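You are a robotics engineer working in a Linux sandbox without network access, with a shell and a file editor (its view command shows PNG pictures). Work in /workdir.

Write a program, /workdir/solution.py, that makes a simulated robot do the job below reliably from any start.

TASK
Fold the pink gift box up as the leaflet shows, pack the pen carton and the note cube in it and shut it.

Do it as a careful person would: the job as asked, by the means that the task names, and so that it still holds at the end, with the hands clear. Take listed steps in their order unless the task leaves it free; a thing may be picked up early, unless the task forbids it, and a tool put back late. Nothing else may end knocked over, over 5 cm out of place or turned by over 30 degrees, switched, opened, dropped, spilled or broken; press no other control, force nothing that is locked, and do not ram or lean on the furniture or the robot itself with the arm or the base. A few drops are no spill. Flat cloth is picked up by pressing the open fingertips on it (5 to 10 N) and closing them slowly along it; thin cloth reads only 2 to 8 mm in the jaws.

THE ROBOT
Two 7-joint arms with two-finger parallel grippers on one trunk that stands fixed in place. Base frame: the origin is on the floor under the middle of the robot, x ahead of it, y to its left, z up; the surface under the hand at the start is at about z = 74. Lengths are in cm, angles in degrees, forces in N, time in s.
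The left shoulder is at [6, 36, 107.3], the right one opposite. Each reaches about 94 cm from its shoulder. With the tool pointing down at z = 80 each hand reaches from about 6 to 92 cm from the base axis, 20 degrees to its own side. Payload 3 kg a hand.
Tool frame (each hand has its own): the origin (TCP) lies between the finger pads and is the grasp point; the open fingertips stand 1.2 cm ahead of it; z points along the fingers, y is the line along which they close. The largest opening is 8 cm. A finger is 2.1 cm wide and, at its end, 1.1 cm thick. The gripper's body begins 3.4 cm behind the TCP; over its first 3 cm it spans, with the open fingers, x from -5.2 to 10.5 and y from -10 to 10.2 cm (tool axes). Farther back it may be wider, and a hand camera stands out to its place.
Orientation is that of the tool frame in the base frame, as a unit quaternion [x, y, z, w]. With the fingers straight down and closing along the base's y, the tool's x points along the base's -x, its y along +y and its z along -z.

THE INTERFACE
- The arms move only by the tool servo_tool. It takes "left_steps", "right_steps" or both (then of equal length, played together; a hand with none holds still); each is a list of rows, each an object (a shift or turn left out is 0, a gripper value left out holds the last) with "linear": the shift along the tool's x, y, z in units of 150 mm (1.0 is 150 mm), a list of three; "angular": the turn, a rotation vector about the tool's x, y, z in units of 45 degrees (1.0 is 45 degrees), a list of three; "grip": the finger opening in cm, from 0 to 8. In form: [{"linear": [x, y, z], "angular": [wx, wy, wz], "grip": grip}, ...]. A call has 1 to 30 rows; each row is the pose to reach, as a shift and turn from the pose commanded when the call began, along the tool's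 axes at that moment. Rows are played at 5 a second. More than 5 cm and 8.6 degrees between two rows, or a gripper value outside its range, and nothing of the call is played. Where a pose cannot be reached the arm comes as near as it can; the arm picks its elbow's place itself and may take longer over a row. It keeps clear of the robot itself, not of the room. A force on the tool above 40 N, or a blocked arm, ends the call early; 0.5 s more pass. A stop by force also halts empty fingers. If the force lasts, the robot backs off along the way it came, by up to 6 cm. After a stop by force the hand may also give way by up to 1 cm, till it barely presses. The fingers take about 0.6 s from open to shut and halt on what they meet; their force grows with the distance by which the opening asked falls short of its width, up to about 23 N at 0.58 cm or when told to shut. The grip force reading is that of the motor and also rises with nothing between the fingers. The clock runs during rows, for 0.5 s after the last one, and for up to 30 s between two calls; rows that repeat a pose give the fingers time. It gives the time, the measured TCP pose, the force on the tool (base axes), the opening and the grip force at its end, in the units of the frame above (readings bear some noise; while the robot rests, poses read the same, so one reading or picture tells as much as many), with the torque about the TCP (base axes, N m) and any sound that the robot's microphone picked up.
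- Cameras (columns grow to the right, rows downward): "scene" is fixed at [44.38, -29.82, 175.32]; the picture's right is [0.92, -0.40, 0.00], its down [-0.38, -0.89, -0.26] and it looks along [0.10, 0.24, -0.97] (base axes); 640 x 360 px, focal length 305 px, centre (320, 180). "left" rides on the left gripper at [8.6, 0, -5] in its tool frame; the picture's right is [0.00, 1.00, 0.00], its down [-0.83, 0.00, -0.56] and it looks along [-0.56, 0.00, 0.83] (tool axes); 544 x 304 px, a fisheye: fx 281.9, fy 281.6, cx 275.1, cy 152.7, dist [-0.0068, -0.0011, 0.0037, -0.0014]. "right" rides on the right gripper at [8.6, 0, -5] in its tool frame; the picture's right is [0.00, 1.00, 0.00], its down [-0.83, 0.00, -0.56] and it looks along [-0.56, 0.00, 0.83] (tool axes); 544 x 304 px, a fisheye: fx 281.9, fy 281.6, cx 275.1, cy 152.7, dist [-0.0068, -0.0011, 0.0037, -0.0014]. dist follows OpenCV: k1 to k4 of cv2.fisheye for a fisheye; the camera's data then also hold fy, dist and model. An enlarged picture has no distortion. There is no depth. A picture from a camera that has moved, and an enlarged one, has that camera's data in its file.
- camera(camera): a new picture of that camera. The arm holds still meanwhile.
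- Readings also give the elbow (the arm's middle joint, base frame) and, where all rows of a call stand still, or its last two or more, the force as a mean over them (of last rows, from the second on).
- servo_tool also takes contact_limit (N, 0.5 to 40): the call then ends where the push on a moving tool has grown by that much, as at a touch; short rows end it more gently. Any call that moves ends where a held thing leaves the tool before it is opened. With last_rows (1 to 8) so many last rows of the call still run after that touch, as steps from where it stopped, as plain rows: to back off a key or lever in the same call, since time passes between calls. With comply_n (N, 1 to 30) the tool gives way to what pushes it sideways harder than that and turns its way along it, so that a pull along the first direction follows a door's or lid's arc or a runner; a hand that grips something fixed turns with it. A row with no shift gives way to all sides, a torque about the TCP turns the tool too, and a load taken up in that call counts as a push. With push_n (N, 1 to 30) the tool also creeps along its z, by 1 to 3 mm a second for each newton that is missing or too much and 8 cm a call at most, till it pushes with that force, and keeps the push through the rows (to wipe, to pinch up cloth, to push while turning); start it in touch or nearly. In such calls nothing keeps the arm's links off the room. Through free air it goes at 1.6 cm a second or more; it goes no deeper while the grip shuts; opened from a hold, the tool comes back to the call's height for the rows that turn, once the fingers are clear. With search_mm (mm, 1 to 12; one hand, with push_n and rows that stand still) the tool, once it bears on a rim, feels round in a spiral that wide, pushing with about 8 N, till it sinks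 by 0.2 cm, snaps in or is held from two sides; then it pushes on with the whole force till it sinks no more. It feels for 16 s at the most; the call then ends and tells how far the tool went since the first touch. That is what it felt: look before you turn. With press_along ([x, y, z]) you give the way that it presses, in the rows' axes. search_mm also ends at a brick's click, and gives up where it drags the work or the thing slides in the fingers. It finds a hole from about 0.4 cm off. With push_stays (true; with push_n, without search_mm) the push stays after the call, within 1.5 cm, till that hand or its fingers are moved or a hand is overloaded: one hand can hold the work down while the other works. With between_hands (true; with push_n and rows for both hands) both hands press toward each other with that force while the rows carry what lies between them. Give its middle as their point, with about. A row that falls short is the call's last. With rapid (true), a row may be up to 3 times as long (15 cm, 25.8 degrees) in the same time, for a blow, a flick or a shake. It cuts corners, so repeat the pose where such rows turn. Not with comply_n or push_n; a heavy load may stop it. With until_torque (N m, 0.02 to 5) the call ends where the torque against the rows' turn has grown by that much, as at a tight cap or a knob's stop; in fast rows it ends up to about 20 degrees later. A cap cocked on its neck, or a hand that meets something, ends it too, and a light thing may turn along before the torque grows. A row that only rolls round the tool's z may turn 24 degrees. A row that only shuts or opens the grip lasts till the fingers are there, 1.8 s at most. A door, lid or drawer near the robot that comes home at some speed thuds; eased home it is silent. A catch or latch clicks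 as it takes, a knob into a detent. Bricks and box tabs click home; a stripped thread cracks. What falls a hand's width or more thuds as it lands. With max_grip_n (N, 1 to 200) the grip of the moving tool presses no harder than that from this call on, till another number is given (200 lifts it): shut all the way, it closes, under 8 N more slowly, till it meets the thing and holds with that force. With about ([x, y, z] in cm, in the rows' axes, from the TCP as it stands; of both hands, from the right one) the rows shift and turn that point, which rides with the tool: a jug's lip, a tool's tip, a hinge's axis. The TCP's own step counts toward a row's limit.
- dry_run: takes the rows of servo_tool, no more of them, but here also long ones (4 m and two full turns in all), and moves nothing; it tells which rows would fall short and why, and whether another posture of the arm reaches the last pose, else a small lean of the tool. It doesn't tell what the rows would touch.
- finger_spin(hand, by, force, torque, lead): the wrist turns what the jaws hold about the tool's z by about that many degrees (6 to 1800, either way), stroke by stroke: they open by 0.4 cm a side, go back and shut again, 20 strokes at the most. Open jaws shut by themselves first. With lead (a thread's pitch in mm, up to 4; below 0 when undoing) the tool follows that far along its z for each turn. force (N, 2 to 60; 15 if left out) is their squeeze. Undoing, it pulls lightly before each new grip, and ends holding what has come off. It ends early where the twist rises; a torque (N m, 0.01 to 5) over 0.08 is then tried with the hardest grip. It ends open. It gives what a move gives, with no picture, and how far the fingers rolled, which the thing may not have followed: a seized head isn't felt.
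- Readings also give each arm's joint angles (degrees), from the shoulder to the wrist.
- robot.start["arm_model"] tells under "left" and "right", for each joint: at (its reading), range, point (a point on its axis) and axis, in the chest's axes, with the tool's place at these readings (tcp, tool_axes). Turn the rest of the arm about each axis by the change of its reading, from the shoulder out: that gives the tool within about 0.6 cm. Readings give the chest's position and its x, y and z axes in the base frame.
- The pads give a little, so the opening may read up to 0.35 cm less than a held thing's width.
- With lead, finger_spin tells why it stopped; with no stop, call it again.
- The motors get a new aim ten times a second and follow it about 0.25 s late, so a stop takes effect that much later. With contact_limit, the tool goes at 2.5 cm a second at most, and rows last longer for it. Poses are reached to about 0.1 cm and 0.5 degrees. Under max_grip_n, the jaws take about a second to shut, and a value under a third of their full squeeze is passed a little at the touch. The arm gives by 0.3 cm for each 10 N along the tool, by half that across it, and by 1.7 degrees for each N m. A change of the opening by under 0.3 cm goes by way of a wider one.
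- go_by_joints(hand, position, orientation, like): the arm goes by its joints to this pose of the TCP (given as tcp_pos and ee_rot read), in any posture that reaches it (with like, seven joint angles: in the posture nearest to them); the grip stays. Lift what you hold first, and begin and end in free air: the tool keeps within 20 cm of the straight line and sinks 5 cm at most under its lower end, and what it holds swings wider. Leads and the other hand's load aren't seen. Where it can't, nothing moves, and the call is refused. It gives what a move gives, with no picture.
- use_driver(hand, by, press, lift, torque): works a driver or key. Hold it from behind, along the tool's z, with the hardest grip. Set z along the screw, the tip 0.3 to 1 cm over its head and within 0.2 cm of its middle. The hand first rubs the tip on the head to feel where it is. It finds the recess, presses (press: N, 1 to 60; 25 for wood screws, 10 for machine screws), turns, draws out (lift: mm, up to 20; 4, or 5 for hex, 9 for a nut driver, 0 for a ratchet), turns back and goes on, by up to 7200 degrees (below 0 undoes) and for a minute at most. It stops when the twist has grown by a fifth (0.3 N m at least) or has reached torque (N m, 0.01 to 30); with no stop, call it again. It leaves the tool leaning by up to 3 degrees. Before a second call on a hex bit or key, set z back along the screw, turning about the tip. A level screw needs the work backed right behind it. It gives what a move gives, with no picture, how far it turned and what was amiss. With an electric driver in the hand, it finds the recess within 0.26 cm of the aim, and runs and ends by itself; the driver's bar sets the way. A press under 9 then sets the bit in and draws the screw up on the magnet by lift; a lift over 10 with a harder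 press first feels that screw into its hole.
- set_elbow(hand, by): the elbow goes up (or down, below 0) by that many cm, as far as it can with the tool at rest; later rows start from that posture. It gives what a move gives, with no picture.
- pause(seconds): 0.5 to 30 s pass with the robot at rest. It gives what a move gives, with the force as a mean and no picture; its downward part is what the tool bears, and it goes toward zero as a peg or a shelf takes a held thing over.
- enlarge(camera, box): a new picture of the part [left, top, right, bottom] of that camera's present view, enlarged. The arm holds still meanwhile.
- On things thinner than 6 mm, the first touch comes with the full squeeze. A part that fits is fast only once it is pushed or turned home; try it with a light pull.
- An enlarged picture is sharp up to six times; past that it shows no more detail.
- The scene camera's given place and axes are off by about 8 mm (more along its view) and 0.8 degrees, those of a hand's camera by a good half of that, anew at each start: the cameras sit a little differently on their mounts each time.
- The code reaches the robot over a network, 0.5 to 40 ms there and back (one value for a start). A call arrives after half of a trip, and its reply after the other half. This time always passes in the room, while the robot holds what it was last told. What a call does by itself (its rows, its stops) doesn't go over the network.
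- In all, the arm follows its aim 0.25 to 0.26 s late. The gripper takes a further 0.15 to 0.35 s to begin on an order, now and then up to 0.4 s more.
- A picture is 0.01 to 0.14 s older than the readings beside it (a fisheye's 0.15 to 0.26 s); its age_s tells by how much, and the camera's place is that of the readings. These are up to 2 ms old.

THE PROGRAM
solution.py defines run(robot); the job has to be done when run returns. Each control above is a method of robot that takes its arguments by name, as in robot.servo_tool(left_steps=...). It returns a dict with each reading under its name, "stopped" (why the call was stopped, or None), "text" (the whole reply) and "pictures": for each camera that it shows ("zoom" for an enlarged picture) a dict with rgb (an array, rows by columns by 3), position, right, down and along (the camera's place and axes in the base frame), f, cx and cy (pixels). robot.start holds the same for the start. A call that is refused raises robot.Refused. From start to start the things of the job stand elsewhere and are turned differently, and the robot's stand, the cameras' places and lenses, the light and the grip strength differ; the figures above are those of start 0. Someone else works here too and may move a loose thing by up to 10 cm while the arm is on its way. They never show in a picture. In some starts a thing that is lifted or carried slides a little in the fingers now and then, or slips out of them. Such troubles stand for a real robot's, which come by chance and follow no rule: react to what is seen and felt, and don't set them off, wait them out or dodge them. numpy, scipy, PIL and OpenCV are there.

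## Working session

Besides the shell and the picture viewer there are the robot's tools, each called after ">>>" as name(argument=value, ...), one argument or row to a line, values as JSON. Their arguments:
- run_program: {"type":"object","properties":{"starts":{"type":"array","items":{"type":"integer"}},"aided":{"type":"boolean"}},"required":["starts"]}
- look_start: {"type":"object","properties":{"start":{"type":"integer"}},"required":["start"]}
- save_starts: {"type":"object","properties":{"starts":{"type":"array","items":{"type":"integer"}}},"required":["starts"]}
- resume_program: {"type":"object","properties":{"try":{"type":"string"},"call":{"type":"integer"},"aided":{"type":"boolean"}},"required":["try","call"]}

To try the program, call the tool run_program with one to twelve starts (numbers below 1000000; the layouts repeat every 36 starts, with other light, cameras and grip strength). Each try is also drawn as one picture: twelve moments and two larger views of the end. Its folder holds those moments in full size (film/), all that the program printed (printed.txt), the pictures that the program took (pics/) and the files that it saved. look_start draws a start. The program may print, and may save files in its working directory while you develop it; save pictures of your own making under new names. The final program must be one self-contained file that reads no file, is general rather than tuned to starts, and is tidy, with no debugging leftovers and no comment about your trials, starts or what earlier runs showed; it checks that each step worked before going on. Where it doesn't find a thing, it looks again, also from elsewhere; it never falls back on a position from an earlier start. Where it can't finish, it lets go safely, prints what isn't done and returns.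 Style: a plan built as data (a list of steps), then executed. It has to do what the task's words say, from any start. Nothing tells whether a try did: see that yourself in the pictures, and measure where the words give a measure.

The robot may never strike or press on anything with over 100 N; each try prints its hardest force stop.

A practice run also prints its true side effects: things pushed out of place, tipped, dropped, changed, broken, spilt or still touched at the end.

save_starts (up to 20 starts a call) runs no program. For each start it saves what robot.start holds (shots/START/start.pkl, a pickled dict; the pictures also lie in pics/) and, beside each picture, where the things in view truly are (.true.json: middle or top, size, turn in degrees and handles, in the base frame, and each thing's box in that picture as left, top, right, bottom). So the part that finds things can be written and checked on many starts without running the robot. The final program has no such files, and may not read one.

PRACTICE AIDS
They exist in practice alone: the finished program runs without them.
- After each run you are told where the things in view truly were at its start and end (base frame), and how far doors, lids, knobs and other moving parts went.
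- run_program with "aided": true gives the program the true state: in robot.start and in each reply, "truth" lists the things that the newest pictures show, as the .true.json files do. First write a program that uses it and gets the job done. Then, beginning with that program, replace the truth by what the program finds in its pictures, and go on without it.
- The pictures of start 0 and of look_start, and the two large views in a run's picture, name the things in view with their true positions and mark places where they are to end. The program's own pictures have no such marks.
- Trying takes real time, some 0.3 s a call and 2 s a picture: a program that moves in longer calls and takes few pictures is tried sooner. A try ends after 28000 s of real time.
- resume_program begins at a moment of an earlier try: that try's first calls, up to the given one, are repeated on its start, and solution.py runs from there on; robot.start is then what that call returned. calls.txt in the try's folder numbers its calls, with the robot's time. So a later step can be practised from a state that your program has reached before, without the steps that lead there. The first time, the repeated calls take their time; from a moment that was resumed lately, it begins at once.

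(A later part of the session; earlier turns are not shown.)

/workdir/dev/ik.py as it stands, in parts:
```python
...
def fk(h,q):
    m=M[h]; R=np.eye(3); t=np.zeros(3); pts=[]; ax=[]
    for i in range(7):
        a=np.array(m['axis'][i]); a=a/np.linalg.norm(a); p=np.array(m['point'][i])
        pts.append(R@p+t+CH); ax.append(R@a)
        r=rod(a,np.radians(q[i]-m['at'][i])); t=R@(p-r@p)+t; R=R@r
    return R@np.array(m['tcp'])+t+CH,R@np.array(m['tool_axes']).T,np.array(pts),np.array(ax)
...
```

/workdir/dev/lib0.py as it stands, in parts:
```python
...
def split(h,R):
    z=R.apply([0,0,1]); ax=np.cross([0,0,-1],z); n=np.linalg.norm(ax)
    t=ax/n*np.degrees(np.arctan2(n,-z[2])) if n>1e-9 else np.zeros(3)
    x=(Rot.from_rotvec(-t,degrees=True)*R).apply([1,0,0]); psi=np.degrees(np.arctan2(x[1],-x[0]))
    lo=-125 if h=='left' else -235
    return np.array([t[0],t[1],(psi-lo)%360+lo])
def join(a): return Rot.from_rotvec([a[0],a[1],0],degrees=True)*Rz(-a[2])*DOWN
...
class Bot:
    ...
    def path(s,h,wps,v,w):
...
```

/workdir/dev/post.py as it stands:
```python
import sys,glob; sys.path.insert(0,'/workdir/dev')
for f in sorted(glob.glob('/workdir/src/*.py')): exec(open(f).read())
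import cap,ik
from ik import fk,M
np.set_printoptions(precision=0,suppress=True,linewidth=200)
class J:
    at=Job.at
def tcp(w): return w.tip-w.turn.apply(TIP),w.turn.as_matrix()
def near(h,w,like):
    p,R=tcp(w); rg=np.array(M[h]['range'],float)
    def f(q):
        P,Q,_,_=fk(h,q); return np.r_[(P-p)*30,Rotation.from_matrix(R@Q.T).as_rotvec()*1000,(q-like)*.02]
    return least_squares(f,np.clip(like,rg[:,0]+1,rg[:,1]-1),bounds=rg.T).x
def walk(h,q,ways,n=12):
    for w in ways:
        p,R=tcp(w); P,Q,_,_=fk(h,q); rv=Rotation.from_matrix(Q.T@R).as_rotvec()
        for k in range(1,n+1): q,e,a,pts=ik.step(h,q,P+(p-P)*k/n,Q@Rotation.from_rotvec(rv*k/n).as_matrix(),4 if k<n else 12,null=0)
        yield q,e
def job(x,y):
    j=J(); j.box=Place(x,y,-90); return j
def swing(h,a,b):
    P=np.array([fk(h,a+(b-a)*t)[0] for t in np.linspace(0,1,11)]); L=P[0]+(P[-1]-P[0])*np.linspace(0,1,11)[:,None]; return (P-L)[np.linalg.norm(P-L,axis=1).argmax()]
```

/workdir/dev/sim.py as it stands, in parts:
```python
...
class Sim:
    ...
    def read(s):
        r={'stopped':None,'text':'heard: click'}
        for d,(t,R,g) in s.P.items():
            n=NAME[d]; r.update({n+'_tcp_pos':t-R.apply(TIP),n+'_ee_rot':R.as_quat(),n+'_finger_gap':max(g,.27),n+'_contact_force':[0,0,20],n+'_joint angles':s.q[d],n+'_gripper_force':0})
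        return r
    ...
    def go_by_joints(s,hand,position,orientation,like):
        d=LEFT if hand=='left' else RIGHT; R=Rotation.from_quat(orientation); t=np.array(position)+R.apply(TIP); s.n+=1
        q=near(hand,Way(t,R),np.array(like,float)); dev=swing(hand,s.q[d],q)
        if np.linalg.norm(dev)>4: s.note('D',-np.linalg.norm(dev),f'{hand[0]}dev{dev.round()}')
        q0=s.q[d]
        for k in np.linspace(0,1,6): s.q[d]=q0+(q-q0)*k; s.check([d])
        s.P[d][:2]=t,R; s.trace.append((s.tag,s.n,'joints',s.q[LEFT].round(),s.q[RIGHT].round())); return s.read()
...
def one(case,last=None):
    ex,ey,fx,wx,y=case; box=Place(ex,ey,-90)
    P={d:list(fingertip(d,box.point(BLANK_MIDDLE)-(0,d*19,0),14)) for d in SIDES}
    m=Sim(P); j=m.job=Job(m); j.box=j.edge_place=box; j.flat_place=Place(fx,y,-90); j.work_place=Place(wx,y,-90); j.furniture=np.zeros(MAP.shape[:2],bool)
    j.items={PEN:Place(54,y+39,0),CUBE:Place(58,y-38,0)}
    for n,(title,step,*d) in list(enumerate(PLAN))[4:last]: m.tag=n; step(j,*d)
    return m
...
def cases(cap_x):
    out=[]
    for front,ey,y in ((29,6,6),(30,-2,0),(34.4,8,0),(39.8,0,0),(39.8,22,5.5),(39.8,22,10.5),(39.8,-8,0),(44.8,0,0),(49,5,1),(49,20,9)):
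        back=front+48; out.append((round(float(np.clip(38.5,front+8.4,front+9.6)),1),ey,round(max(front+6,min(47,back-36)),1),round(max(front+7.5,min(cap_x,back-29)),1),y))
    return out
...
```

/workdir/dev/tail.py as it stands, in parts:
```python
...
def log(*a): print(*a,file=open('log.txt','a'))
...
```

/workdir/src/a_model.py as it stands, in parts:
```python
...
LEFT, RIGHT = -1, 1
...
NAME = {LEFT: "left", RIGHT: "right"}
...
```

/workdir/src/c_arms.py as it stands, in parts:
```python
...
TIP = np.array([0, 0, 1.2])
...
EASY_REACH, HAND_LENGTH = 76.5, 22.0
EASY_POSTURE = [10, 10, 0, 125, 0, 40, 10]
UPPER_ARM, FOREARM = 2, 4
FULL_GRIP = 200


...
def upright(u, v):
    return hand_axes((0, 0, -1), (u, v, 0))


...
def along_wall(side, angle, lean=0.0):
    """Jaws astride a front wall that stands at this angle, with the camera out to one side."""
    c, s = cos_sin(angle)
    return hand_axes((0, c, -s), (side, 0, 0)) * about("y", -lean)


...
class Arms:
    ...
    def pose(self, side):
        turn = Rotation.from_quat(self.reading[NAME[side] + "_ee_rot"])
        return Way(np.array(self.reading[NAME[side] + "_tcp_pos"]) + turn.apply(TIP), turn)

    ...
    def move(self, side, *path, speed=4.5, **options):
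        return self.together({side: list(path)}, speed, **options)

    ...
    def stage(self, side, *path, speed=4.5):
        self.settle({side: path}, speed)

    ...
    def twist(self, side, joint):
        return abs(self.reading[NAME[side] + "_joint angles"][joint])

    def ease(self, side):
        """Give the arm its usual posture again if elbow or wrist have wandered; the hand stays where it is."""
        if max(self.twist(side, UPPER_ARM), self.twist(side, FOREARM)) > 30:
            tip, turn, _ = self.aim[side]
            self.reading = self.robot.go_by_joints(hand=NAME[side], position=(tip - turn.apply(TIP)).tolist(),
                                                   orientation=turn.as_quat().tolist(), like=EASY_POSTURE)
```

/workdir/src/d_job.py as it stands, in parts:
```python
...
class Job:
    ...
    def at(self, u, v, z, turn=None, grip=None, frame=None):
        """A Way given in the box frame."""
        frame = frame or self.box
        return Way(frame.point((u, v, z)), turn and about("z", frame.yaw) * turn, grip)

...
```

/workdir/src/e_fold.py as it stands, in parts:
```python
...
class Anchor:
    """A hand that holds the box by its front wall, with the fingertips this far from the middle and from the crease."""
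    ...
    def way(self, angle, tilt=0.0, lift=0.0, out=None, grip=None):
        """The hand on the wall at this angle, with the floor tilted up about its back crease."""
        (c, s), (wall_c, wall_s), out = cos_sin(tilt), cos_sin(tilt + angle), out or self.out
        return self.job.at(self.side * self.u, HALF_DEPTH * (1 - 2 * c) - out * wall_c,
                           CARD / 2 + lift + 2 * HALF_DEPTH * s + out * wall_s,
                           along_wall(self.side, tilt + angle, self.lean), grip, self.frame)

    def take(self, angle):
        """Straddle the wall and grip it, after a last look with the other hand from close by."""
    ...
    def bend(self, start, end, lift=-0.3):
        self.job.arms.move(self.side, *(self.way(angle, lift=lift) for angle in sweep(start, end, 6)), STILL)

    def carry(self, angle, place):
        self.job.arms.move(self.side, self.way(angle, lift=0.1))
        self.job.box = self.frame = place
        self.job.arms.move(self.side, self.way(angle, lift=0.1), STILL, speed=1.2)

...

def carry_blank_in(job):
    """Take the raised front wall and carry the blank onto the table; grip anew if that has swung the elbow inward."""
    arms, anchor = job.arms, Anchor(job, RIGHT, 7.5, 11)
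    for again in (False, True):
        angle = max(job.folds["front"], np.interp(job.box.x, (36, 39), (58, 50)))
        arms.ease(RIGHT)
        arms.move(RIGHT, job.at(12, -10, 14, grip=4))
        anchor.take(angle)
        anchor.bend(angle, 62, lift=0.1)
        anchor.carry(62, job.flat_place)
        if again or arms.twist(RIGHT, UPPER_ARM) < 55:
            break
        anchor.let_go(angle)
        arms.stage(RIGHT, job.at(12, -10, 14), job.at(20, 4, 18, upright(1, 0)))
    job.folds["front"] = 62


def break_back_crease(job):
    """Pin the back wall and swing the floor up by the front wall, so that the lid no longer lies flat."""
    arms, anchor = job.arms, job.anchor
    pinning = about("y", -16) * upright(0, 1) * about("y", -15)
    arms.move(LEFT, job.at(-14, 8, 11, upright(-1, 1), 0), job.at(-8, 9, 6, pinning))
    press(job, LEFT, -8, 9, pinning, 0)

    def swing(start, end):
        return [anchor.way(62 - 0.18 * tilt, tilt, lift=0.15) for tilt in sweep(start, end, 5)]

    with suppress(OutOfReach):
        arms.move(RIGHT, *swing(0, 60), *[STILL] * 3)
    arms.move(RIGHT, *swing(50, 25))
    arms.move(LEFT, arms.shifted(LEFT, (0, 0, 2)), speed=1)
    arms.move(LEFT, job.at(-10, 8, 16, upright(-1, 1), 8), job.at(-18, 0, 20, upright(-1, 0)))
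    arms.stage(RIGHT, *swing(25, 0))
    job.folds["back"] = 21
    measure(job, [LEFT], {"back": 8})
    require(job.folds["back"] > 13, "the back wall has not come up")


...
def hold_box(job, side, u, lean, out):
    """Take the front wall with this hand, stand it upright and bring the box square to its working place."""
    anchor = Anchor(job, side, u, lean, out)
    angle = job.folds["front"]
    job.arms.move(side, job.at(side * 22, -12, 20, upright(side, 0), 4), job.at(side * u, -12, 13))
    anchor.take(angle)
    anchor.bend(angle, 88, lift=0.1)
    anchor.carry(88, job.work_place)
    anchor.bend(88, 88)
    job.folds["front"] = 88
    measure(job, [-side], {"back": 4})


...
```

```bash
cd /workdir; cp -r src /tmp/src_078; python3 - <<'P'
import re
def sub(f,a,b):
    s=open(f).read(); assert s.count(a)==1,(f,a,s.count(a)); open(f,'w').write(s.replace(a,b))
sub('src/c_arms.py','''EASY_POSTURE = [10, 10, 0, 125, 0, 40, 10]
''','''EASY_POSTURE = [10, 10, 0, 125, 0, 40, 10]
ELBOW_OUT = [-10, 25, 45, 145, -30, 20, -25]
WRIST_OVER = [29, 12, 13, 152, -140, 29, 84]
''')
sub('src/c_arms.py','''    def ease(self, side):
        """Give the arm its usual posture again if elbow or wrist have wandered; the hand stays where it is."""
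        if max(self.twist(side, UPPER_ARM), self.twist(side, FOREARM)) > 30:
            tip, turn, _ = self.aim[side]
            self.reading = self.robot.go_by_joints(hand=NAME[side], position=(tip - turn.apply(TIP)).tolist(),
                                                   orientation=turn.as_quat().tolist(), like=EASY_POSTURE)
''','''    def adopt(self, side, posture):
        """Take the posture nearest to these joint angles; the hand ends where it is."""
        tip, turn, _ = self.aim[side]
        self.reading = self.robot.go_by_joints(hand=NAME[side], position=(tip - turn.apply(TIP)).tolist(),
                                               orientation=turn.as_quat().tolist(), like=posture)

    def ease(self, side):
        """Give the arm its usual posture again if elbow or wrist have wandered."""
        if max(self.twist(side, UPPER_ARM), self.twist(side, FOREARM)) > 24:
            self.adopt(side, EASY_POSTURE)
''')
s=open('src/e_fold.py').read()
a=s.index('def carry_blank_in'); b=s.index('def break_back_crease')
s=s[:a]+'''def carry_blank_in(job):
    """Take the raised front wall and carry the blank onto the table."""
    arms, anchor = job.arms, Anchor(job, RIGHT, 7.5, 11)
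    angle = max(job.folds["front"], np.interp(job.box.x, (36, 39), (58, 50)))
    arms.ease(RIGHT)
    arms.move(RIGHT, job.at(12, -6, 16, along_wall(RIGHT, angle, anchor.lean), 4))
    arms.adopt(RIGHT, WRIST_OVER)
    anchor.take(angle)
    anchor.bend(angle, 62, lift=0.1)
    anchor.carry(62, job.flat_place)
    job.folds["front"] = 62


'''+s[b:]
open('src/e_fold.py','w').write(s)
sub('src/e_fold.py','''    job.arms.move(side, job.at(side * 22, -12, 20, upright(side, 0), 4), job.at(side * u, -12, 13))
''','''    job.arms.move(side, job.at(side * 22, -12, 20, upright(side, 0), 4), job.at(side * u, -12, 15, along_wall(side, angle, lean)))
    job.arms.adopt(side, ELBOW_OUT)
''')
P
time python3 dev/sim.py 55
```

```text
(38.5, 6, 41, 48, 6) 4:bulge/cam=4.0#7  8:rdev[ -8.  -5. -17.]  16:rdev[ -5.  -3. -13.]  17:ldev[ -7.   7. -13.]  24:ldev[ -8.   2. -16.]  27:bulge/l7=0.5#169  29:lJ7:0#179  31:bulge/cam=3.6#215
(38.5, -2, 42, 49, 0) 4:bulge/cam=3.8#7  5:rJ4:0#10  5:rSHORT1.2#10  6:rjump48#25  6:rJ6:0#25  6:rSHORT0.4#25  7:rSHORT0.4#26  7:rJ6:0#26  8:rdev[-10.  -4. -17.]  9:rJ4:0#44  12:bulge/bulge=-0.1#71  13:bulge/bulge=-0.1#72  27:bulge/l7=1.8#169  31:bulge/cam=3.3#215
(42.8, 8, 46.4, 53.4, 0) 4:bulge/cam=4.0#7  6:rJ6:0#21  6:rSHORT5.6#21  7:rJ5:0#26  7:rSHORT5.9#31  8:rJ5:0#41  8:rSHORT7.4#42  8:rdev[ 9.  1. -5.]  12:bulge/bulge=4.5#71  13:bulge/bulge=3.8#74  17:ldev[-2.  2. -6.]  24:ldev[ -4.   1. -11.]  27:bulge/l7=1.7#170  31:bulge/cam=3.2#216
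(48.2, 0, 47, 55.0, 0) 4:bulge/cam=3.8#7  5:rjump51#10  6:rJ6:0#21  6:rSHORT5.7#21  7:rJ5:0#26  7:rSHORT6.0#31  8:rJ5:0#41  8:rSHORT7.4#42  8:rdev[ 9.  0. -5.]  12:bulge/bulge=5.0#71  13:bulge/bulge=4.1#74  17:ldev[-2.  2. -5.]  24:ldev[-3.  1. -9.]  27:bulge/l7=1.7#170  31:bulge/cam=3.1#216
(48.2, 22, 47, 55.0, 5.5) 4:ljump52#1  4:cam/bulge=3.9#7  8:rdev[ -5.  -3. -14.]  19:bulge/bulge=4.9#115  22:bulge/bulge=4.3#129  27:bulge/l7=2.9#169  29:lJ7:2#181  31:bulge/cam=3.4#216
(48.2, 22, 47, 55.0, 10.5) 4:ljump52#1  4:cam/bulge=3.9#7  8:rdev[ -4.  -3. -12.]  16:rdev[0. 1. 4.]  19:bulge/bulge=2.9#115  21:bulge/bulge=2.6#127  22:bulge/bulge=1.7#129  27:bulge/l7=1.2#169  31:bulge/cam=3.7#213
(48.2, -8, 47, 55.0, 0) 4:bulge/cam=3.7#7  5:rJ4:0#10  5:rSHORT1.1#10  5:rdev[-9. 12. -1.]  6:rJ5:0#21  6:rSHORT5.7#21  7:rJ5:0#26  7:rSHORT6.0#31  8:rJ5:0#41  8:rSHORT7.4#42  8:rdev[ 9.  0. -5.]  12:bulge/bulge=5.0#71  13:bulge/bulge=4.2#74  17:ldev[-2.  2. -5.]  24:ldev[-3.  1. -9.]  27:bulge/l7=1.7#170  31:bulge/cam=3.1#216
(53.2, 0, 50.8, 55.0, 0) 4:bulge/cam=3.8#7  5:rjump54#10  6:rJ6:0#21  6:rSHORT6.4#21  7:rJ5:0#26  7:rSHORT6.7#31  8:rJ5:0#41  8:rSHORT12.6#42  8:rdev[12. -2. 10.]  9:rdev[-3. -2. -7.]  16:rdev[-3. -1. -9.]  17:ldev[-2.  2. -5.]  24:ldev[-3.  1. -9.]  27:bulge/l7=1.7#170  31:bulge/cam=3.1#216
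(57.4, 5, 55, 56.5, 1) 4:bulge/cam=3.9#7  5:rdev[-7.  1. -8.]  6:rJ6:0#21  6:rSHORT7.2#21  7:rJ5:0#26  7:rSHORT7.6#31  8:rSHORT14.5#42  8:rJ5:0#41  8:rdev[14.  2.  4.]  16:rdev[-2. -1. -7.]  17:ldev[-2.  1. -5.]  24:ldev[-2.  1. -8.]  27:bulge/l7=1.5#170  31:bulge/cam=3.2#216
(57.4, 20, 55, 56.5, 9) 4:ljump54#1  4:rSHORT9.0#8  4:cam/bulge=3.5#7  4:rJ4:0#8  5:rdev[-4. 21. 12.]  5:rJ4:0#10  19:bulge/bulge=3.6#116  21:bulge/bulge=4.1#128  22:bulge/bulge=3.1#130  27:bulge/l7=1.9#170  29:lJ7:0#182  31:bulge/cam=3.5#216
real	0m41.379s
user	1m13.605s
sys	0m1.285s
```

```bash
cd /workdir; python3 -c "
import sys; sys.path.insert(0,'dev'); from ik import *; print(M['right']['range'])"; for d in 078_start30 078_start4 078_start2 078_start18; do echo $d; grep -E 'places|^== (4|5|6|7|8|9) ' runs/$d/log.txt | cut -c1-110; python3 - $d <<'P'
import sys,re
d='runs/'+sys.argv[1]; st={int(m[1]):int(m[2]) for m in re.finditer(r'== (\d+) .*after call (\d+)',open(d+'/log.txt').read())}
last=None
for l in open(d+'/jlog.txt'):
    n=int(l.split()[0]); r=re.findall(r'\[[^\]]*\]',l)[1]
    if st[5]<n<=st.get(9,999) and r!=last and 'start4' not in d or st[5]<n<=st[6] and r!=last: print(n,r,end=' ')
    last=r
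print()
P
done
```

```text
[[-164.0, 164.0], [-99.0, 99.0], [-164.0, 164.0], [6.0, 174.0], [-164.0, 164.0], [-33.0, 179.0], [-209.0, 119.0]]
078_start30
   places [[37.4, 6.0], [41.5, 6.0], [48.5, 6.0]]
== 4 lift the front wall after call 57 t=86.1 box(37.3, 7.2, -90.0, 0) 
== 5 carry the box onto the table after call 69 t=118.0 box(37.5, 7.2, -90.0, 0) 
== 6 bend the back crease after call 77 t=130.8 box(41.7, 6.0, -90.0, 0) fw=61 row=1
== 7 stand the front wall up after call 86 t=149.6 box(41.8, 6.0, -91.0, 0) bw=20 fw=62 low=1 row=1
== 8 stand the back wall up after call 98 t=185.3 box(41.7, 6.0, -91.0, 0) fw=83 lfe=-1 rfe=-1
== 9 hold the box with the right hand after call 108 t=226.0 box(41.6, 5.9, -91.0, 0) lbe=-1 lfe=-1 llw=1 rbe=
70 [46, -8, 10, 160, 2, 28, -36] 71 [40, 12, 22, 152, -113, 31, 75] 73 [38, 22, 20, 147, -123, 34, 80] 75 [34, 21, 18, 145, -121, 24, 75] 77 [31, 23, 16, 142, -125, 21, 74] 81 [-27, 34, 64, 130, -12, 46, -43] 82 [11, 16, 28, 150, -46, 4, -8] 83 [11, 16, 28, 150, -45, 5, -8] 85 [43, 22, 5, 141, -127, 17, 79] 87 [-20, 49, 54, 131, -22, 40, -37] 91 [-20, 49, 54, 131, -22, 41, -37] 92 [-24, 46, 59, 128, -18, 48, -39] 93 [-49, 20, 71, 155, -28, 16, -42] 95 [-13, 29, 31, 148, -44, 4, -32] 96 [-10, 31, 28, 147, -45, 3, -30] 104 [-96, 26, 119, 160, -37, 39, -33] 105 [-119, 38, 143, 161, -27, 54, 48] 106 [26, -31, 1, 162, 0, 49, 27] 
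078_start4
   places [[53.2, 0.0], [50.8, 0.0], [52.2, 0.0]]
== 4 lift the front wall after call 80 t=121.4 box(53.2, -0.2, -90.0, 0) 
== 5 carry the box onto the table after call 92 t=154.2 box(53.4, -0.3, -90.0, 0) 
== 6 bend the back crease after call 100 t=167.3 box(50.7, -0.1, -90.0, 0) fw=62
== 7 stand the front wall up after call 111 t=188.8 box(50.9, -0.1, -90.0, 0) bw=20 fw=62 lbe=1 low=1
== 8 stand the back wall up after call 123 t=224.2 box(50.8, -0.3, -90.0, 0) fw=83 lbe=1 lfe=-1 rfe=-1
== 9 hold the box with the right hand after call 133 t=264.2 box(50.7, -0.3, -90.0, 0) lbe=-1 lfe=-1 llw=1 rbe
93 [29, 1, 4, 149, 0, 30, -58] 94 [48, 16, -9, 144, -145, 22, 89] 96 [44, 26, -7, 136, -151, 24, 94] 98 [35, 28, -3, 129, -149, 7, 88] 100 [32, 25, 2, 134, -145, 10, 85] 
078_start2
   places [[48.2, 0.0], [47.0, 0.0], [50.0, 0.0]]
== 4 lift the front wall after call 55 t=92.7 box(48.2, -1.3, -90.0, 0) 
== 5 carry the box onto the table after call 67 t=125.3 box(48.4, -1.3, -90.0, 0) 
== 6 bend the back crease after call 75 t=137.9 box(47.0, 0.0, -90.0, 1) bw=1 fw=61
== 7 stand the front wall up after call 85 t=158.3 box(47.1, -0.1, -90.0, 0) bw=20 fw=61 lbe=1 low=1
== 8 stand the back wall up after call 97 t=193.8 box(47.1, 0.0, -91.0, 0) fw=82 lbe=1 lfe=-1 rfe=-1
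== 9 hold the box with the right hand after call 107 t=234.3 box(47.1, 0.0, -90.0, 0) lbe=-1 lfe=-1 llw=1 rbe=
68 [34, -6, 1, 157, 0, 29, -55] 69 [29, 12, 13, 152, -140, 29, 84] 71 [29, 22, 10, 146, -147, 31, 88] 73 [26, 23, 8, 139, -146, 14, 84] 75 [28, 23, 8, 140, -142, 15, 82] 80 [-37, 41, 67, 125, -22, 53, -44] 81 [-15, 20, 41, 148, -55, 7, -14] 82 [-15, 20, 42, 149, -54, 7, -14] 83 [-15, 20, 42, 149, -54, 8, -14] 84 [2, 26, 31, 143, -135, 22, 68] 86 [-29, 51, 55, 128, -26, 47, -43] 91 [-32, 48, 60, 124, -22, 54, -44] 92 [-56, 27, 68, 149, -35, 22, -48] 93 [-57, 27, 68, 149, -35, 22, -48] 94 [-32, 35, 40, 142, -49, 13, -40] 95 [-30, 36, 37, 142, -50, 12, -39] 103 [-99, 24, 111, 156, -38, 39, -45] 104 [-126, 32, 139, 156, -26, 53, 34] 105 [11, -25, 3, 157, 2, 48, 13] 
078_start18
   places [[48.2, 5.5], [47.0, 5.5], [50.0, 5.5]]
== 4 lift the front wall after call 74 t=110.2 box(47.9, 22.3, -89.0, 0) 
== 5 carry the box onto the table after call 86 t=144.6 box(48.0, 22.3, -89.0, 0) 
87 [50, 17, 5, 125, -2, 38, -34] 88 [110, 45, -54, 124, -76, -2, 55] 90 [108, 60, -57, 116, -76, -12, 63] 91 [108, 60, -58, 116, -76, -12, 63] 92 [78, 41, -28, 118, -68, 0, 35] Traceback (most recent call last):
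  File "<stdin>", line 6, in <module>
KeyError: 6
```

```bash
cd /workdir; cat > /tmp/t.py <<'P'
exec(open('/workdir/dev/post.py').read())
for x,y in ((38.5,0),(48.2,0),(48.2,22),(57.4,20),(57.4,5),(48.2,-8)):
    j=job(x,y); w=j.at(12,-6,16,along_wall(RIGHT,50,11)); A=Anchor(j,RIGHT,7.5,11)
    print(x,y)
    for like in ([29,12,13,152,-140,29,84],[10,25,35,145,-110,30,50],[-10,35,55,140,-90,35,20],[-30,45,70,135,-80,45,0]):
        q=near('right',w,np.array(like,float)); print('  ',q,*[f'{a}{"!" if e>.3 else ""}' for a,e in walk('right',q,[A.way(50,out=7.8),A.way(50)])],fk('right',q)[2][3])
P
python3 /tmp/t.py
```

```text
38.5 0
   [  25.  -18.   15.  166. -123.   13.   67.] [  35.    6.   23.  162. -125.   35.   85.] [  32.   18.   20.  156. -135.   40.   89.] [  3. -35. 140.]
   [  18.  -18.   23.  166. -125.   12.   70.] [  27.    7.   31.  162. -125.   36.   84.] [  24.   19.   27.  156. -135.   41.   86.] [  2. -34. 140.]
   [  14.  -19.   28.  165. -126.   10.   73.] [  21.    7.   36.  162. -125.   36.   84.] [  19.   20.   32.  157. -135.   43.   85.] [  2. -33. 140.]
   [ -76.   52.  106.  174. -120.   58.   32.] [ -33.   45.   78.  167. -130.   67.   59.] [ -26.   48.   64.  161. -140.   67.   60.] [ 19. -57. 128.]
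48.2 0
   [  22.   -4.    8.  152. -135.   12.   69.] [  29.   12.   14.  151. -137.   29.   82.] [  27.   23.   13.  145. -144.   32.   85.] [ 11. -33. 139.]
   [   6.   -4.   24.  151. -137.   11.   71.] [  13.   14.   30.  152. -136.   32.   78.] [  12.   25.   27.  146. -142.   36.   78.] [ 11. -32. 139.]
   [  -8.   -5.   38.  151. -138.   10.   73.] [  -1.   16.   42.  153. -135.   34.   74.] [  -1.   28.   37.  147. -142.   39.   73.] [ 11. -31. 139.]
   [ -71.   51.   94.  161. -124.   51.   24.] [ -43.   55.   73.  158. -138.   64.   43.] [ -38.   58.   63.  151. -145.   62.   42.] [ 22. -56. 128.]
48.2 22
   [ 32.  16.  21. 130. -94.  27.  41.] [  39.   31.   22.  123. -103.   37.   56.] [  39.   39.   20.  117. -109.   36.   58.] [ 18. -25. 136.]
   [ 13.  19.  41. 130. -97.  33.  41.] [  24.   36.   39.  124. -108.   45.   53.] [  24.   44.   35.  118. -114.   44.   54.] [ 20. -27. 135.]
   [  -4.   27.   60.  131. -101.   42.   39.] [  12.   44.   52.  125. -112.   54.   50.] [  13.   51.   47.  119. -118.   53.   50.] [ 25. -30. 134.]
   [ -15.   40.   73.  132. -107.   54.   36.] [   4.   53.   61.  126. -117.   62.   46.] [   5.   58.   55.  120. -122.   60.   45.] [ 30. -34. 130.]
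57.4 20
   [ 26.  21.  17. 122. -95.  21.  34.] [  33.   35.   19.  117. -107.   30.   50.] [  32.   43.   17.  109. -112.   29.   51.] [ 22. -26. 134.]
   [  9.  25.  36. 122. -99.  28.  33.] [  18.   39.   35.  118. -111.   38.   47.] [  19.   47.   32.  110. -116.   37.   47.] [ 24. -28. 133.]
   [  -8.   33.   55.  123. -104.   37.   30.] [   5.   47.   49.  119. -116.   48.   42.] [   7.   54.   45.  112. -120.   46.   41.] [ 28. -32. 131.]
   [ -18.   45.   69.  124. -110.   49.   26.] [  -3.   56.   59.  120. -121.   56.   37.] [  -1.   62.   55.  113. -125.   54.   36.] [ 32. -36. 128.]
57.4 5
   [  25.   10.    3.  134. -125.    9.   56.] [  28.   23.   10.  134. -133.   23.   72.] [  26.   32.   10.  126. -138.   24.   74.] [ 18. -30. 137.]
   [  -1.   11.   29.  136. -122.   13.   49.] [   5.   26.   33.  136. -131.   30.   62.] [   5.   36.   31.  129. -136.   32.   61.] [ 19. -32. 137.]
   [ -31.   18.   60.  138. -119.   21.   40.] [ -18.   37.   55.  138. -130.   41.   50.] [ -15.   46.   49.  131. -136.   43.   48.] [ 22. -37. 136.]
   [ -51.   43.   80.  142. -120.   42.   24.] [ -32.   53.   66.  141. -133.   54.   38.] [ -28.   59.   60.  133. -138.   53.   37.] [ 27. -48. 129.]
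48.2 -8
   [  22.   -9.   -1.  156. -160.    9.   87.] [  28.    7.    6.  159. -154.   29.   93.] [  27.   19.    5.  152. -160.   32.   95.] [  9. -35. 140.]
   [  15.   -9.    7.  155. -162.    8.   90.] [  20.    7.   14.  159. -153.   29.   91.] [  19.   19.   12.  152. -159.   33.   92.] [  9. -34. 140.]
   [   9.   -9.   13.  155. -164.    8.   92.] [  14.    8.   19.  159. -153.   29.   90.] [  13.   19.   17.  152. -158.   34.   90.] [  9. -34. 140.]
   [ -92.   57.   94.  167. -129.   45.   12.] [ -66.   59.   71.  167. -149.   60.   32.] [ -59.   63.   62.  159. -155.   59.   32.] [ 13. -62. 125.]
```

```bash
cd /workdir; cat > /tmp/t.py <<'P'
__name__='x'
exec(open('/workdir/dev/sim.py').read())
def tx(a):
    global WRIST_OVER
    like,case=a; WRIST_OVER=like
    m=one(case,9); J=np.array([t[-1] for t in m.trace if 5<=t[0]<=8]); 
    return f'{case} '+'  '.join(f'{k[0]}:{v[1]}' for k,v in m.rep.items() if k[0]>4)+f' J6min {J[:,5].min()} J5 {J[:,4].min()} J4 {J[:,3].max()} J3 {J[:,2].max()}'
for like in ([-20,40,60,150,-125,45,45],[-45,50,75,155,-125,55,35]):
    print(like)
    for c in cases(55): print(tx((like,c)))
P
sed -i 's/job.at(12, -6, 16, along_wall(RIGHT, angle, anchor.lean), 4)/job.at(12, -8, 14, along_wall(RIGHT, angle, anchor.lean), 4)/' src/e_fold.py; time python3 /tmp/t.py
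```

```text
[-20, 40, 60, 150, -125, 45, 45]
(38.5, 6, 41, 48, 6) 5:rdev[-3. -3. -8.]  8:rdev[-10.  -6. -17.] J6min 14.0 J5 -132.0 J4 166.0 J3 130.0
(38.5, -2, 42, 49, 0) 5:rJ4:0#10  5:rjump55#10  5:rSHORT1.8#10  5:rdev[-10.  -8. -11.]  6:rJ7:0#21  6:rSHORT5.4#21  7:rJ3:0#26  7:rSHORT5.8#31  7:rjump55#26  8:rJ6:0#41  8:rSHORT7.7#42  8:rdev[13. -3.  7.] J6min -33.0 J5 -164.0 J4 174.0 J3 164.0
(42.8, 8, 46.4, 53.4, 0) 5:rdev[-3. -4. -9.]  8:rdev[ -8.  -3. -16.] J6min 22.0 J5 -132.0 J4 159.0 J3 129.0
(48.2, 0, 47, 55, 0) 5:rjump53#10  5:rdev[ -5.  -3. -10.]  8:rdev[ -8.  -3. -16.] J6min 15.0 J5 -143.0 J4 162.0 J3 125.0
(48.2, 22, 47, 55, 5.5) 5:rdev[-2. -3. -9.]  8:rdev[ -6.  -3. -15.] J6min 19.0 J5 -124.0 J4 154.0 J3 126.0
(48.2, 22, 47, 55, 10.5) 5:rdev[-2. -3. -9.]  8:rdev[ -5.  -3. -14.] J6min 19.0 J5 -121.0 J4 150.0 J3 120.0
(48.2, -8, 47, 55, 0) 5:rJ4:0#10  5:rjump61#10  5:rSHORT2.1#10  5:rdev[-15.   8.  -7.]  8:rdev[ -9.  -3. -16.] J6min -33.0 J5 -154.0 J4 174.0 J3 123.0
(53.2, 0, 50.8, 55, 0) 5:rjump65#10  5:rdev[-3. -2. -9.]  8:rdev[ -6.  -2. -14.] J6min 12.0 J5 -143.0 J4 153.0 J3 121.0
(57.4, 5, 55, 56.5, 1) 5:rdev[-15.  -2. -16.]  8:rdev[ -3.  -1. -10.] J6min -28.0 J5 -136.0 J4 153.0 J3 116.0
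(57.4, 20, 55, 56.5, 9) 5:rdev[-4. 21. 12.]  5:rJ4:0#10  8:rdev[-3. -1. -9.] J6min 12.0 J5 -124.0 J4 138.0 J3 104.0
[-45, 50, 75, 155, -125, 55, 35]
(38.5, 6, 41, 48, 6) 5:rdev[-3. -3. -8.]  8:rdev[-10.  -6. -17.] J6min 14.0 J5 -133.0 J4 167.0 J3 127.0
(38.5, -2, 42, 49, 0) 5:rJ4:0#10  5:rjump55#10  5:rSHORT1.8#10  8:rdev[-10.  -5. -17.] J6min -33.0 J5 -138.0 J4 174.0 J3 144.0
(42.8, 8, 46.4, 53.4, 0) 5:rdev[ -4.  -5. -11.]  8:rdev[ -9.  -3. -16.] J6min 22.0 J5 -134.0 J4 160.0 J3 125.0
(48.2, 0, 47, 55, 0) 5:rjump53#10  5:rdev[ -6.  -4. -12.]  8:rdev[ -9.  -3. -16.] J6min 15.0 J5 -145.0 J4 163.0 J3 122.0
(48.2, 22, 47, 55, 5.5) 5:rdev[ -5.  -5. -14.]  8:rdev[ -8.  -3. -16.] J6min 19.0 J5 -127.0 J4 154.0 J3 119.0
(48.2, 22, 47, 55, 10.5) 5:rdev[ -5.  -5. -14.]  8:rdev[ -7.  -3. -15.] J6min 19.0 J5 -127.0 J4 150.0 J3 113.0
(48.2, -8, 47, 55, 0) 5:rJ4:0#10  5:rjump61#10  5:rSHORT2.1#10  5:rdev[-16.   8.  -7.]  8:rdev[ -9.  -3. -17.] J6min -33.0 J5 -154.0 J4 174.0 J3 120.0
(53.2, 0, 50.8, 55, 0) 5:rjump65#10  5:rdev[ -6.  -4. -13.]  8:rdev[ -7.  -2. -15.] J6min 12.0 J5 -144.0 J4 155.0 J3 116.0
(57.4, 5, 55, 56.5, 1) 5:rdev[-23.  -8. -23.]  8:rdev[ -5.  -1. -13.] J6min -28.0 J5 -139.0 J4 153.0 J3 107.0
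(57.4, 20, 55, 56.5, 9) 5:rdev[-4. 21. 12.]  5:rJ4:0#10  8:rdev[ -5.  -1. -13.] J6min 12.0 J5 -129.0 J4 138.0 J3 101.0
real	0m37.216s
user	0m36.555s
sys	0m0.152s
```

```bash
cd /workdir; python3 - <<'P'
def sub(f,a,b):
    s=open(f).read(); assert s.count(a)==1,(f,a,s.count(a)); open(f,'w').write(s.replace(a,b))
sub('src/e_fold.py','''    arms.ease(RIGHT)
    arms.move(RIGHT, job.at(12, -8, 14, along_wall(RIGHT, angle, anchor.lean), 4))
    arms.adopt(RIGHT, WRIST_OVER)
''','''    arms.move(RIGHT, job.at(16, 0, 20, upright(1, 0), 4))
    arms.adopt(RIGHT, WRIST_OVER)
    arms.move(RIGHT, job.at(10, -8, 14, along_wall(RIGHT, 75, anchor.lean)))
''')
sub('src/e_fold.py','''    job.arms.move(side, job.at(side * 22, -12, 20, upright(side, 0), 4), job.at(side * u, -12, 15, along_wall(side, angle, lean)))
    job.arms.adopt(side, ELBOW_OUT)
''','''    job.arms.move(side, job.at(side * 22, -12, 20, upright(side, 0), 4))
    job.arms.adopt(side, ELBOW_OUT)
    job.arms.move(side, job.at(side * u, -12, 13))
''')
P
cat > /tmp/t.py <<'P'
__name__='x'
exec(open('/workdir/dev/sim.py').read())
def tx(a):
    global WRIST_OVER
    like,case=a; WRIST_OVER=like
    m=one(case,9); J=np.array([t[-1] for t in m.trace if 5<=t[0]<=8]); 
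    return f'{case} '+'  '.join(f'{k[0]}:{v[1]}' for k,v in m.rep.items() if k[0]>4)+f' J6min {J[:,5].min()} J5 {J[:,4].min()} J4 {J[:,3].max()} J3 {J[:,2].max()} {J[1]}'
for like in ([-30,25,60,145,-30,35,-50],[-50,35,75,150,-40,40,-55]):
    print(like)
    for c in cases(55): print(tx((like,c)))
P
time python3 /tmp/t.py
```

```text
[-30, 25, 60, 145, -30, 35, -50]
(38.5, 6, 41, 48, 6) 5:rdev[ -5.  -3. -12.]  6:rJ3:0#22  6:rSHORT5.4#22  7:rJ3:0#27  7:rSHORT5.6#32  8:rJ6:0#42  8:rSHORT8.4#43  8:rdev[13. -2.  7.] J6min -33.0 J5 -164.0 J4 162.0 J3 164.0 [-71.  34. 108. 149. -42.  52. -20.]
(38.5, -2, 42, 49, 0) 5:rJ4:0#13  5:rSHORT1.5#15  5:rjump70#13  6:rSHORT0.4#26  6:rJ6:0#22  7:rSHORT0.4#27  7:rJ6:0#27  8:rdev[-10.  -4. -17.] J6min -33.0 J5 -41.0 J4 174.0 J3 149.0 [ -2. -23.  33. 159.  18.  42. -74.]
(42.8, 8, 46.4, 53.4, 0) 5:rdev[-2. -2. -8.]  5:rJ6:0#18  6:rJ6:0#22  6:rSHORT6.1#22  6:rjump64#22  7:rJ3:0#27  7:rSHORT6.4#32  7:rjump79#27  8:rJ6:0#42  8:rSHORT7.4#43  8:rdev[13. -2.  8.] J6min -33.0 J5 -164.0 J4 159.0 J3 164.0 [-62.  24.  99. 141. -33.  48. -29.]
(48.2, 0, 47, 55, 0) 5:rjump57#13  5:rJ6:0#13  5:rSHORT1.5#15  6:rJ6:0#22  6:rSHORT6.2#22  6:rjump62#22  7:rJ3:0#27  7:rSHORT6.5#32  7:rjump74#27  8:rJ6:0#42  8:rSHORT7.4#43  8:rdev[13. -2.  8.] J6min -33.0 J5 -164.0 J4 164.0 J3 164.0 [-25.  -5.  51. 142.   6.  41. -69.]
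(48.2, 22, 47, 55, 5.5) 8:rdev[ -5.  -3. -14.] J6min 10.0 J5 -126.0 J4 154.0 J3 137.0 [ -8.  28.  57. 115. -29.  53. -26.]
(48.2, 22, 47, 55, 10.5) 8:rdev[ -4.  -3. -12.] J6min 15.0 J5 -116.0 J4 150.0 J3 133.0 [ -8.  28.  57. 115. -29.  53. -26.]
(48.2, -8, 47, 55, 0) 5:rjump88#13  5:rJ7:0#13  7:l6/bulge=1.5#29  8:hand/bulge=0.2#41  8:rdev[-10.  -2. -17.] J6min 5.0 J5 -4.0 J4 166.0 J3 40.0 [-23. -10.  40. 147.  10.  41. -81.]
(53.2, 0, 50.8, 55, 0) 5:rjump49#13  7:rJ6:0#27  7:rSHORT6.7#32  8:rJ5:0#42  8:rSHORT12.6#43  8:rdev[12. -2. 10.] J6min -33.0 J5 -164.0 J4 155.0 J3 84.0 [-42.   9.  66. 133. -12.  44. -59.]
(57.4, 5, 55, 56.5, 1) 8:rdev[-3. -1. -9.] J6min 13.0 J5 -136.0 J4 143.0 J3 125.0 [-30.  23.  58. 120. -25.  50. -47.]
(57.4, 20, 55, 56.5, 9) 5:rSHORT9.1#10  5:rJ4:0#10  5:rdev[ 1. 13. 15.]  5:bulge/black=3.4#11 J6min 14.0 J5 -114.0 J4 138.0 J3 91.0 [ -5.  36.  51. 101. -32.  59. -33.]
[-50, 35, 75, 150, -40, 40, -55]
(38.5, 6, 41, 48, 6) 5:rdev[ -5.  -3. -12.]  6:rJ3:0#22  6:rSHORT5.4#22  7:rJ3:0#27  7:rSHORT5.6#32  8:rJ6:0#42  8:rSHORT8.4#43  8:rdev[13. -2.  7.] J6min -33.0 J5 -164.0 J4 162.0 J3 164.0 [-71.  33. 108. 149. -42.  51. -21.]
(38.5, -2, 42, 49, 0) 5:rdev[ -9.  -5. -15.]  5:rJ7:0#14  6:rJ7:0#22  6:rSHORT5.4#22  7:rJ3:0#27  7:rSHORT5.8#32  7:rjump55#27  8:rJ6:0#42  8:rSHORT7.7#43  8:rdev[13. -3.  7.] J6min -33.0 J5 -164.0 J4 169.0 J3 164.0 [-88.  43. 113. 156. -49.  57. -25.]
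(42.8, 8, 46.4, 53.4, 0) 5:rdev[-3. -2. -8.]  5:rJ6:0#18  6:rJ6:0#22  6:rSHORT6.1#22  6:rjump64#22  7:rJ3:0#27  7:rSHORT6.4#32  7:rjump79#27  8:rJ6:0#42  8:rSHORT7.4#43  8:rdev[13. -2.  8.] J6min -33.0 J5 -164.0 J4 159.0 J3 164.0 [-61.  25.  98. 141. -35.  48. -28.]
(48.2, 0, 47, 55, 0) 5:rdev[-4. -1. -9.]  5:rJ6:0#13  5:rSHORT1.5#15  6:rJ6:0#22  6:rSHORT6.2#22  6:rjump62#22  7:rJ3:0#27  7:rSHORT6.5#32  7:rjump74#27  8:rJ6:0#42  8:rSHORT7.4#43  8:rdev[13. -2.  8.] J6min -33.0 J5 -164.0 J4 164.0 J3 164.0 [-71.  28.  96. 140. -37.  50. -38.]
(48.2, 22, 47, 55, 5.5) 5:rdev[-2. -0. -5.]  8:rdev[ -6.  -3. -14.] J6min 13.0 J5 -124.0 J4 154.0 J3 135.0 [-15.  34.  66. 114. -38.  57. -20.]
(48.2, 22, 47, 55, 10.5) 5:rdev[-2. -0. -5.]  8:rdev[ -4.  -3. -13.] J6min 19.0 J5 -116.0 J4 150.0 J3 130.0 [-15.  34.  66. 114. -38.  57. -20.]
(48.2, -8, 47, 55, 0) 5:rdev[ -6.  -1. -13.]  5:rjump70#13  5:rJ5:0#13  5:rSHORT0.6#17  6:rJ3:0#22  6:rSHORT6.2#22  6:rjump47#26  7:rJ3:0#27  7:rSHORT6.5#32  7:rjump74#27  8:rJ6:0#42  8:rSHORT7.4#43  8:rdev[13. -2.  8.] J6min -33.0 J5 -164.0 J4 163.0 J3 164.0 [-86.  35. 102. 144. -45.  53. -42.]
(53.2, 0, 50.8, 55, 0) 5:rdev[-2. -1. -7.]  8:rdev[ -5.  -2. -13.] J6min 8.0 J5 -142.0 J4 152.0 J3 131.0 [-57.  24.  82. 132. -32.  49. -44.]
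(57.4, 5, 55, 56.5, 1) 5:rdev[-2. -0. -6.]  8:rdev[-3. -1. -9.] J6min 18.0 J5 -135.0 J4 143.0 J3 122.0 [-38.  31.  69. 119. -36.  54. -40.]
(57.4, 20, 55, 56.5, 9) 5:rSHORT9.1#10  5:rJ4:0#10  5:rdev[ 3. 10. 14.]  8:rdev[-2. -1. -7.] J6min 22.0 J5 -116.0 J4 138.0 J3 115.0 [-12.  42.  60. 100. -41.  63. -28.]
real	0m41.525s
user	0m40.445s
sys	0m0.201s
```

```bash
cd /workdir; python3 - <<'P'
def sub(f,a,b):
    s=open(f).read(); assert s.count(a)==1,(f,a,s.count(a)); open(f,'w').write(s.replace(a,b))
sub('src/e_fold.py','''    arms.move(RIGHT, job.at(16, 0, 20, upright(1, 0), 4))
    arms.adopt(RIGHT, WRIST_OVER)
    arms.move(RIGHT, job.at(10, -8, 14, along_wall(RIGHT, 75, anchor.lean)))
''','''    arms.swing(RIGHT, job.at(9, -11, 15, along_wall(RIGHT, angle, anchor.lean)), WRIST_OVER)
''')
sub('src/e_fold.py','''    job.arms.move(side, job.at(side * 22, -12, 20, upright(side, 0), 4))
    job.arms.adopt(side, ELBOW_OUT)
    job.arms.move(side, job.at(side * u, -12, 13))
''','''    job.arms.move(side, job.at(side * 22, -12, 20, upright(side, 0), 4))
    job.arms.swing(side, job.at(side * u, -12, 15, along_wall(side, angle, lean)), ELBOW_OUT)
''')
s=open('src/c_arms.py').read(); a=s.index('    def adopt')
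s=s[:a]+'''    def swing(self, side, way, posture):
        """Go through free air to a pose, in the posture nearest to these joint angles if that can be had."""
        try:
            self.reading = self.robot.go_by_joints(hand=NAME[side], position=(way.tip - way.turn.apply(TIP)).tolist(),
                                                   orientation=way.turn.as_quat().tolist(), like=posture)
            self.aim[side] = self.pose(side)
        except self.robot.Refused:
            self.stage(side, way)

    def ease(self, side):
        """Give the arm its usual posture again if elbow or wrist have wandered."""
        if max(self.twist(side, UPPER_ARM), self.twist(side, FOREARM)) > 24:
            self.swing(side, self.aim[side], EASY_POSTURE)
'''
open('src/c_arms.py','w').write(s)
sub('src/c_arms.py','[29, 12, 13, 152, -140, 29, 84]','[-30, 45, 65, 152, -128, 52, 45]')
P
time python3 dev/sim.py 55
```

```text
(38.5, 6, 41, 48, 6) 4:bulge/cam=4.0#7  5:rdev[ -8. -11. -14.]  8:rdev[-10.  -6. -17.]  16:rdev[ -5.  -3. -13.]  17:ldev[ -4.  11. -13.]  24:ldev[ -8.   2. -16.]  25:rdev[ 3. -3. -2.]  27:bulge/l7=0.5#168  29:lJ7:0#178  31:bulge/cam=3.6#214
(38.5, -2, 42, 49, 0) 4:bulge/cam=3.8#7  5:rdev[5. 4. 4.]  8:rdev[-10.  -5. -17.]  9:rJ4:0#43  12:bulge/bulge=-0.1#70  13:bulge/bulge=-0.1#71  27:bulge/l7=1.8#168  31:bulge/cam=3.3#214
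(42.8, 8, 46.4, 53.4, 0) 4:bulge/cam=4.0#7  5:rdev[ -7.  -9. -13.]  8:rdev[ -8.  -3. -16.]  12:bulge/bulge=4.5#70  13:bulge/bulge=3.8#73  17:ldev[-1.  5. -8.]  24:ldev[ -4.   1. -11.]  25:rdev[ 2. -3. -2.]  27:bulge/l7=1.7#169  31:bulge/cam=3.2#215
(48.2, 0, 47, 55.0, 0) 4:bulge/cam=3.8#7  5:rdev[-10.  -8. -16.]  8:rdev[ -8.  -3. -16.]  12:bulge/bulge=5.0#70  13:bulge/bulge=4.1#73  17:ldev[-1.  4. -7.]  24:ldev[-3.  1. -9.]  27:bulge/l7=1.7#169  31:bulge/cam=3.1#215
(48.2, 22, 47, 55.0, 5.5) 4:ljump52#1  4:cam/bulge=3.9#7  5:rdev[ -4.  -5. -10.]  8:rdev[ -7.  -3. -15.]  19:bulge/bulge=4.9#114  22:bulge/bulge=4.3#128  27:bulge/l7=2.9#168  29:lJ7:2#180  31:bulge/cam=3.4#215
(48.2, 22, 47, 55.0, 10.5) 4:ljump52#1  4:cam/bulge=3.9#7  5:rdev[ -4.  -5. -10.]  8:rdev[ -6.  -3. -14.]  16:rdev[0. 1. 4.]  19:bulge/bulge=2.9#114  21:bulge/bulge=2.6#126  22:bulge/bulge=1.7#128  27:bulge/l7=1.2#168  31:bulge/cam=3.7#212
(48.2, -8, 47, 55.0, 0) 4:bulge/cam=3.7#7  5:rdev[-13.  -8. -18.]  5:rJ4:2#10  8:rdev[ -9.  -3. -17.]  12:bulge/bulge=5.0#70  13:bulge/bulge=4.2#73  17:ldev[-1.  4. -7.]  24:ldev[-3.  1. -9.]  27:bulge/l7=1.7#169  31:bulge/cam=3.1#215
(53.2, 0, 50.8, 55.0, 0) 4:bulge/cam=3.8#7  5:rdev[ -7.  -6. -14.]  8:rdev[ -6.  -2. -14.]  9:rdev[-0. -6. -8.]  16:rdev[-3. -1. -9.]  17:ldev[-1.  4. -7.]  24:ldev[-3.  1. -9.]  27:bulge/l7=1.7#169  31:bulge/cam=3.1#215
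(57.4, 5, 55, 56.5, 1) 4:bulge/cam=3.9#7  5:rdev[ -3.  -5. -11.]  8:rdev[ -4.  -1. -11.]  9:rdev[ 1. -3. -5.]  16:rdev[-2. -1. -7.]  17:ldev[-1.  3. -7.]  24:ldev[-2.  1. -8.]  27:bulge/l7=1.5#169  31:bulge/cam=3.2#215
(57.4, 20, 55, 56.5, 9) 4:ljump54#1  4:rSHORT9.0#8  4:cam/bulge=3.5#7  4:rJ4:0#8  5:rdev[11. 10. 17.]  5:rJ4:0#10  8:rdev[ -4.  -1. -11.]  19:bulge/bulge=3.6#114  21:bulge/bulge=4.1#126  22:bulge/bulge=3.1#128  27:bulge/l7=1.9#168  29:lJ7:0#180  31:bulge/cam=3.5#214
real	0m32.292s
user	0m57.108s
sys	0m1.487s
```

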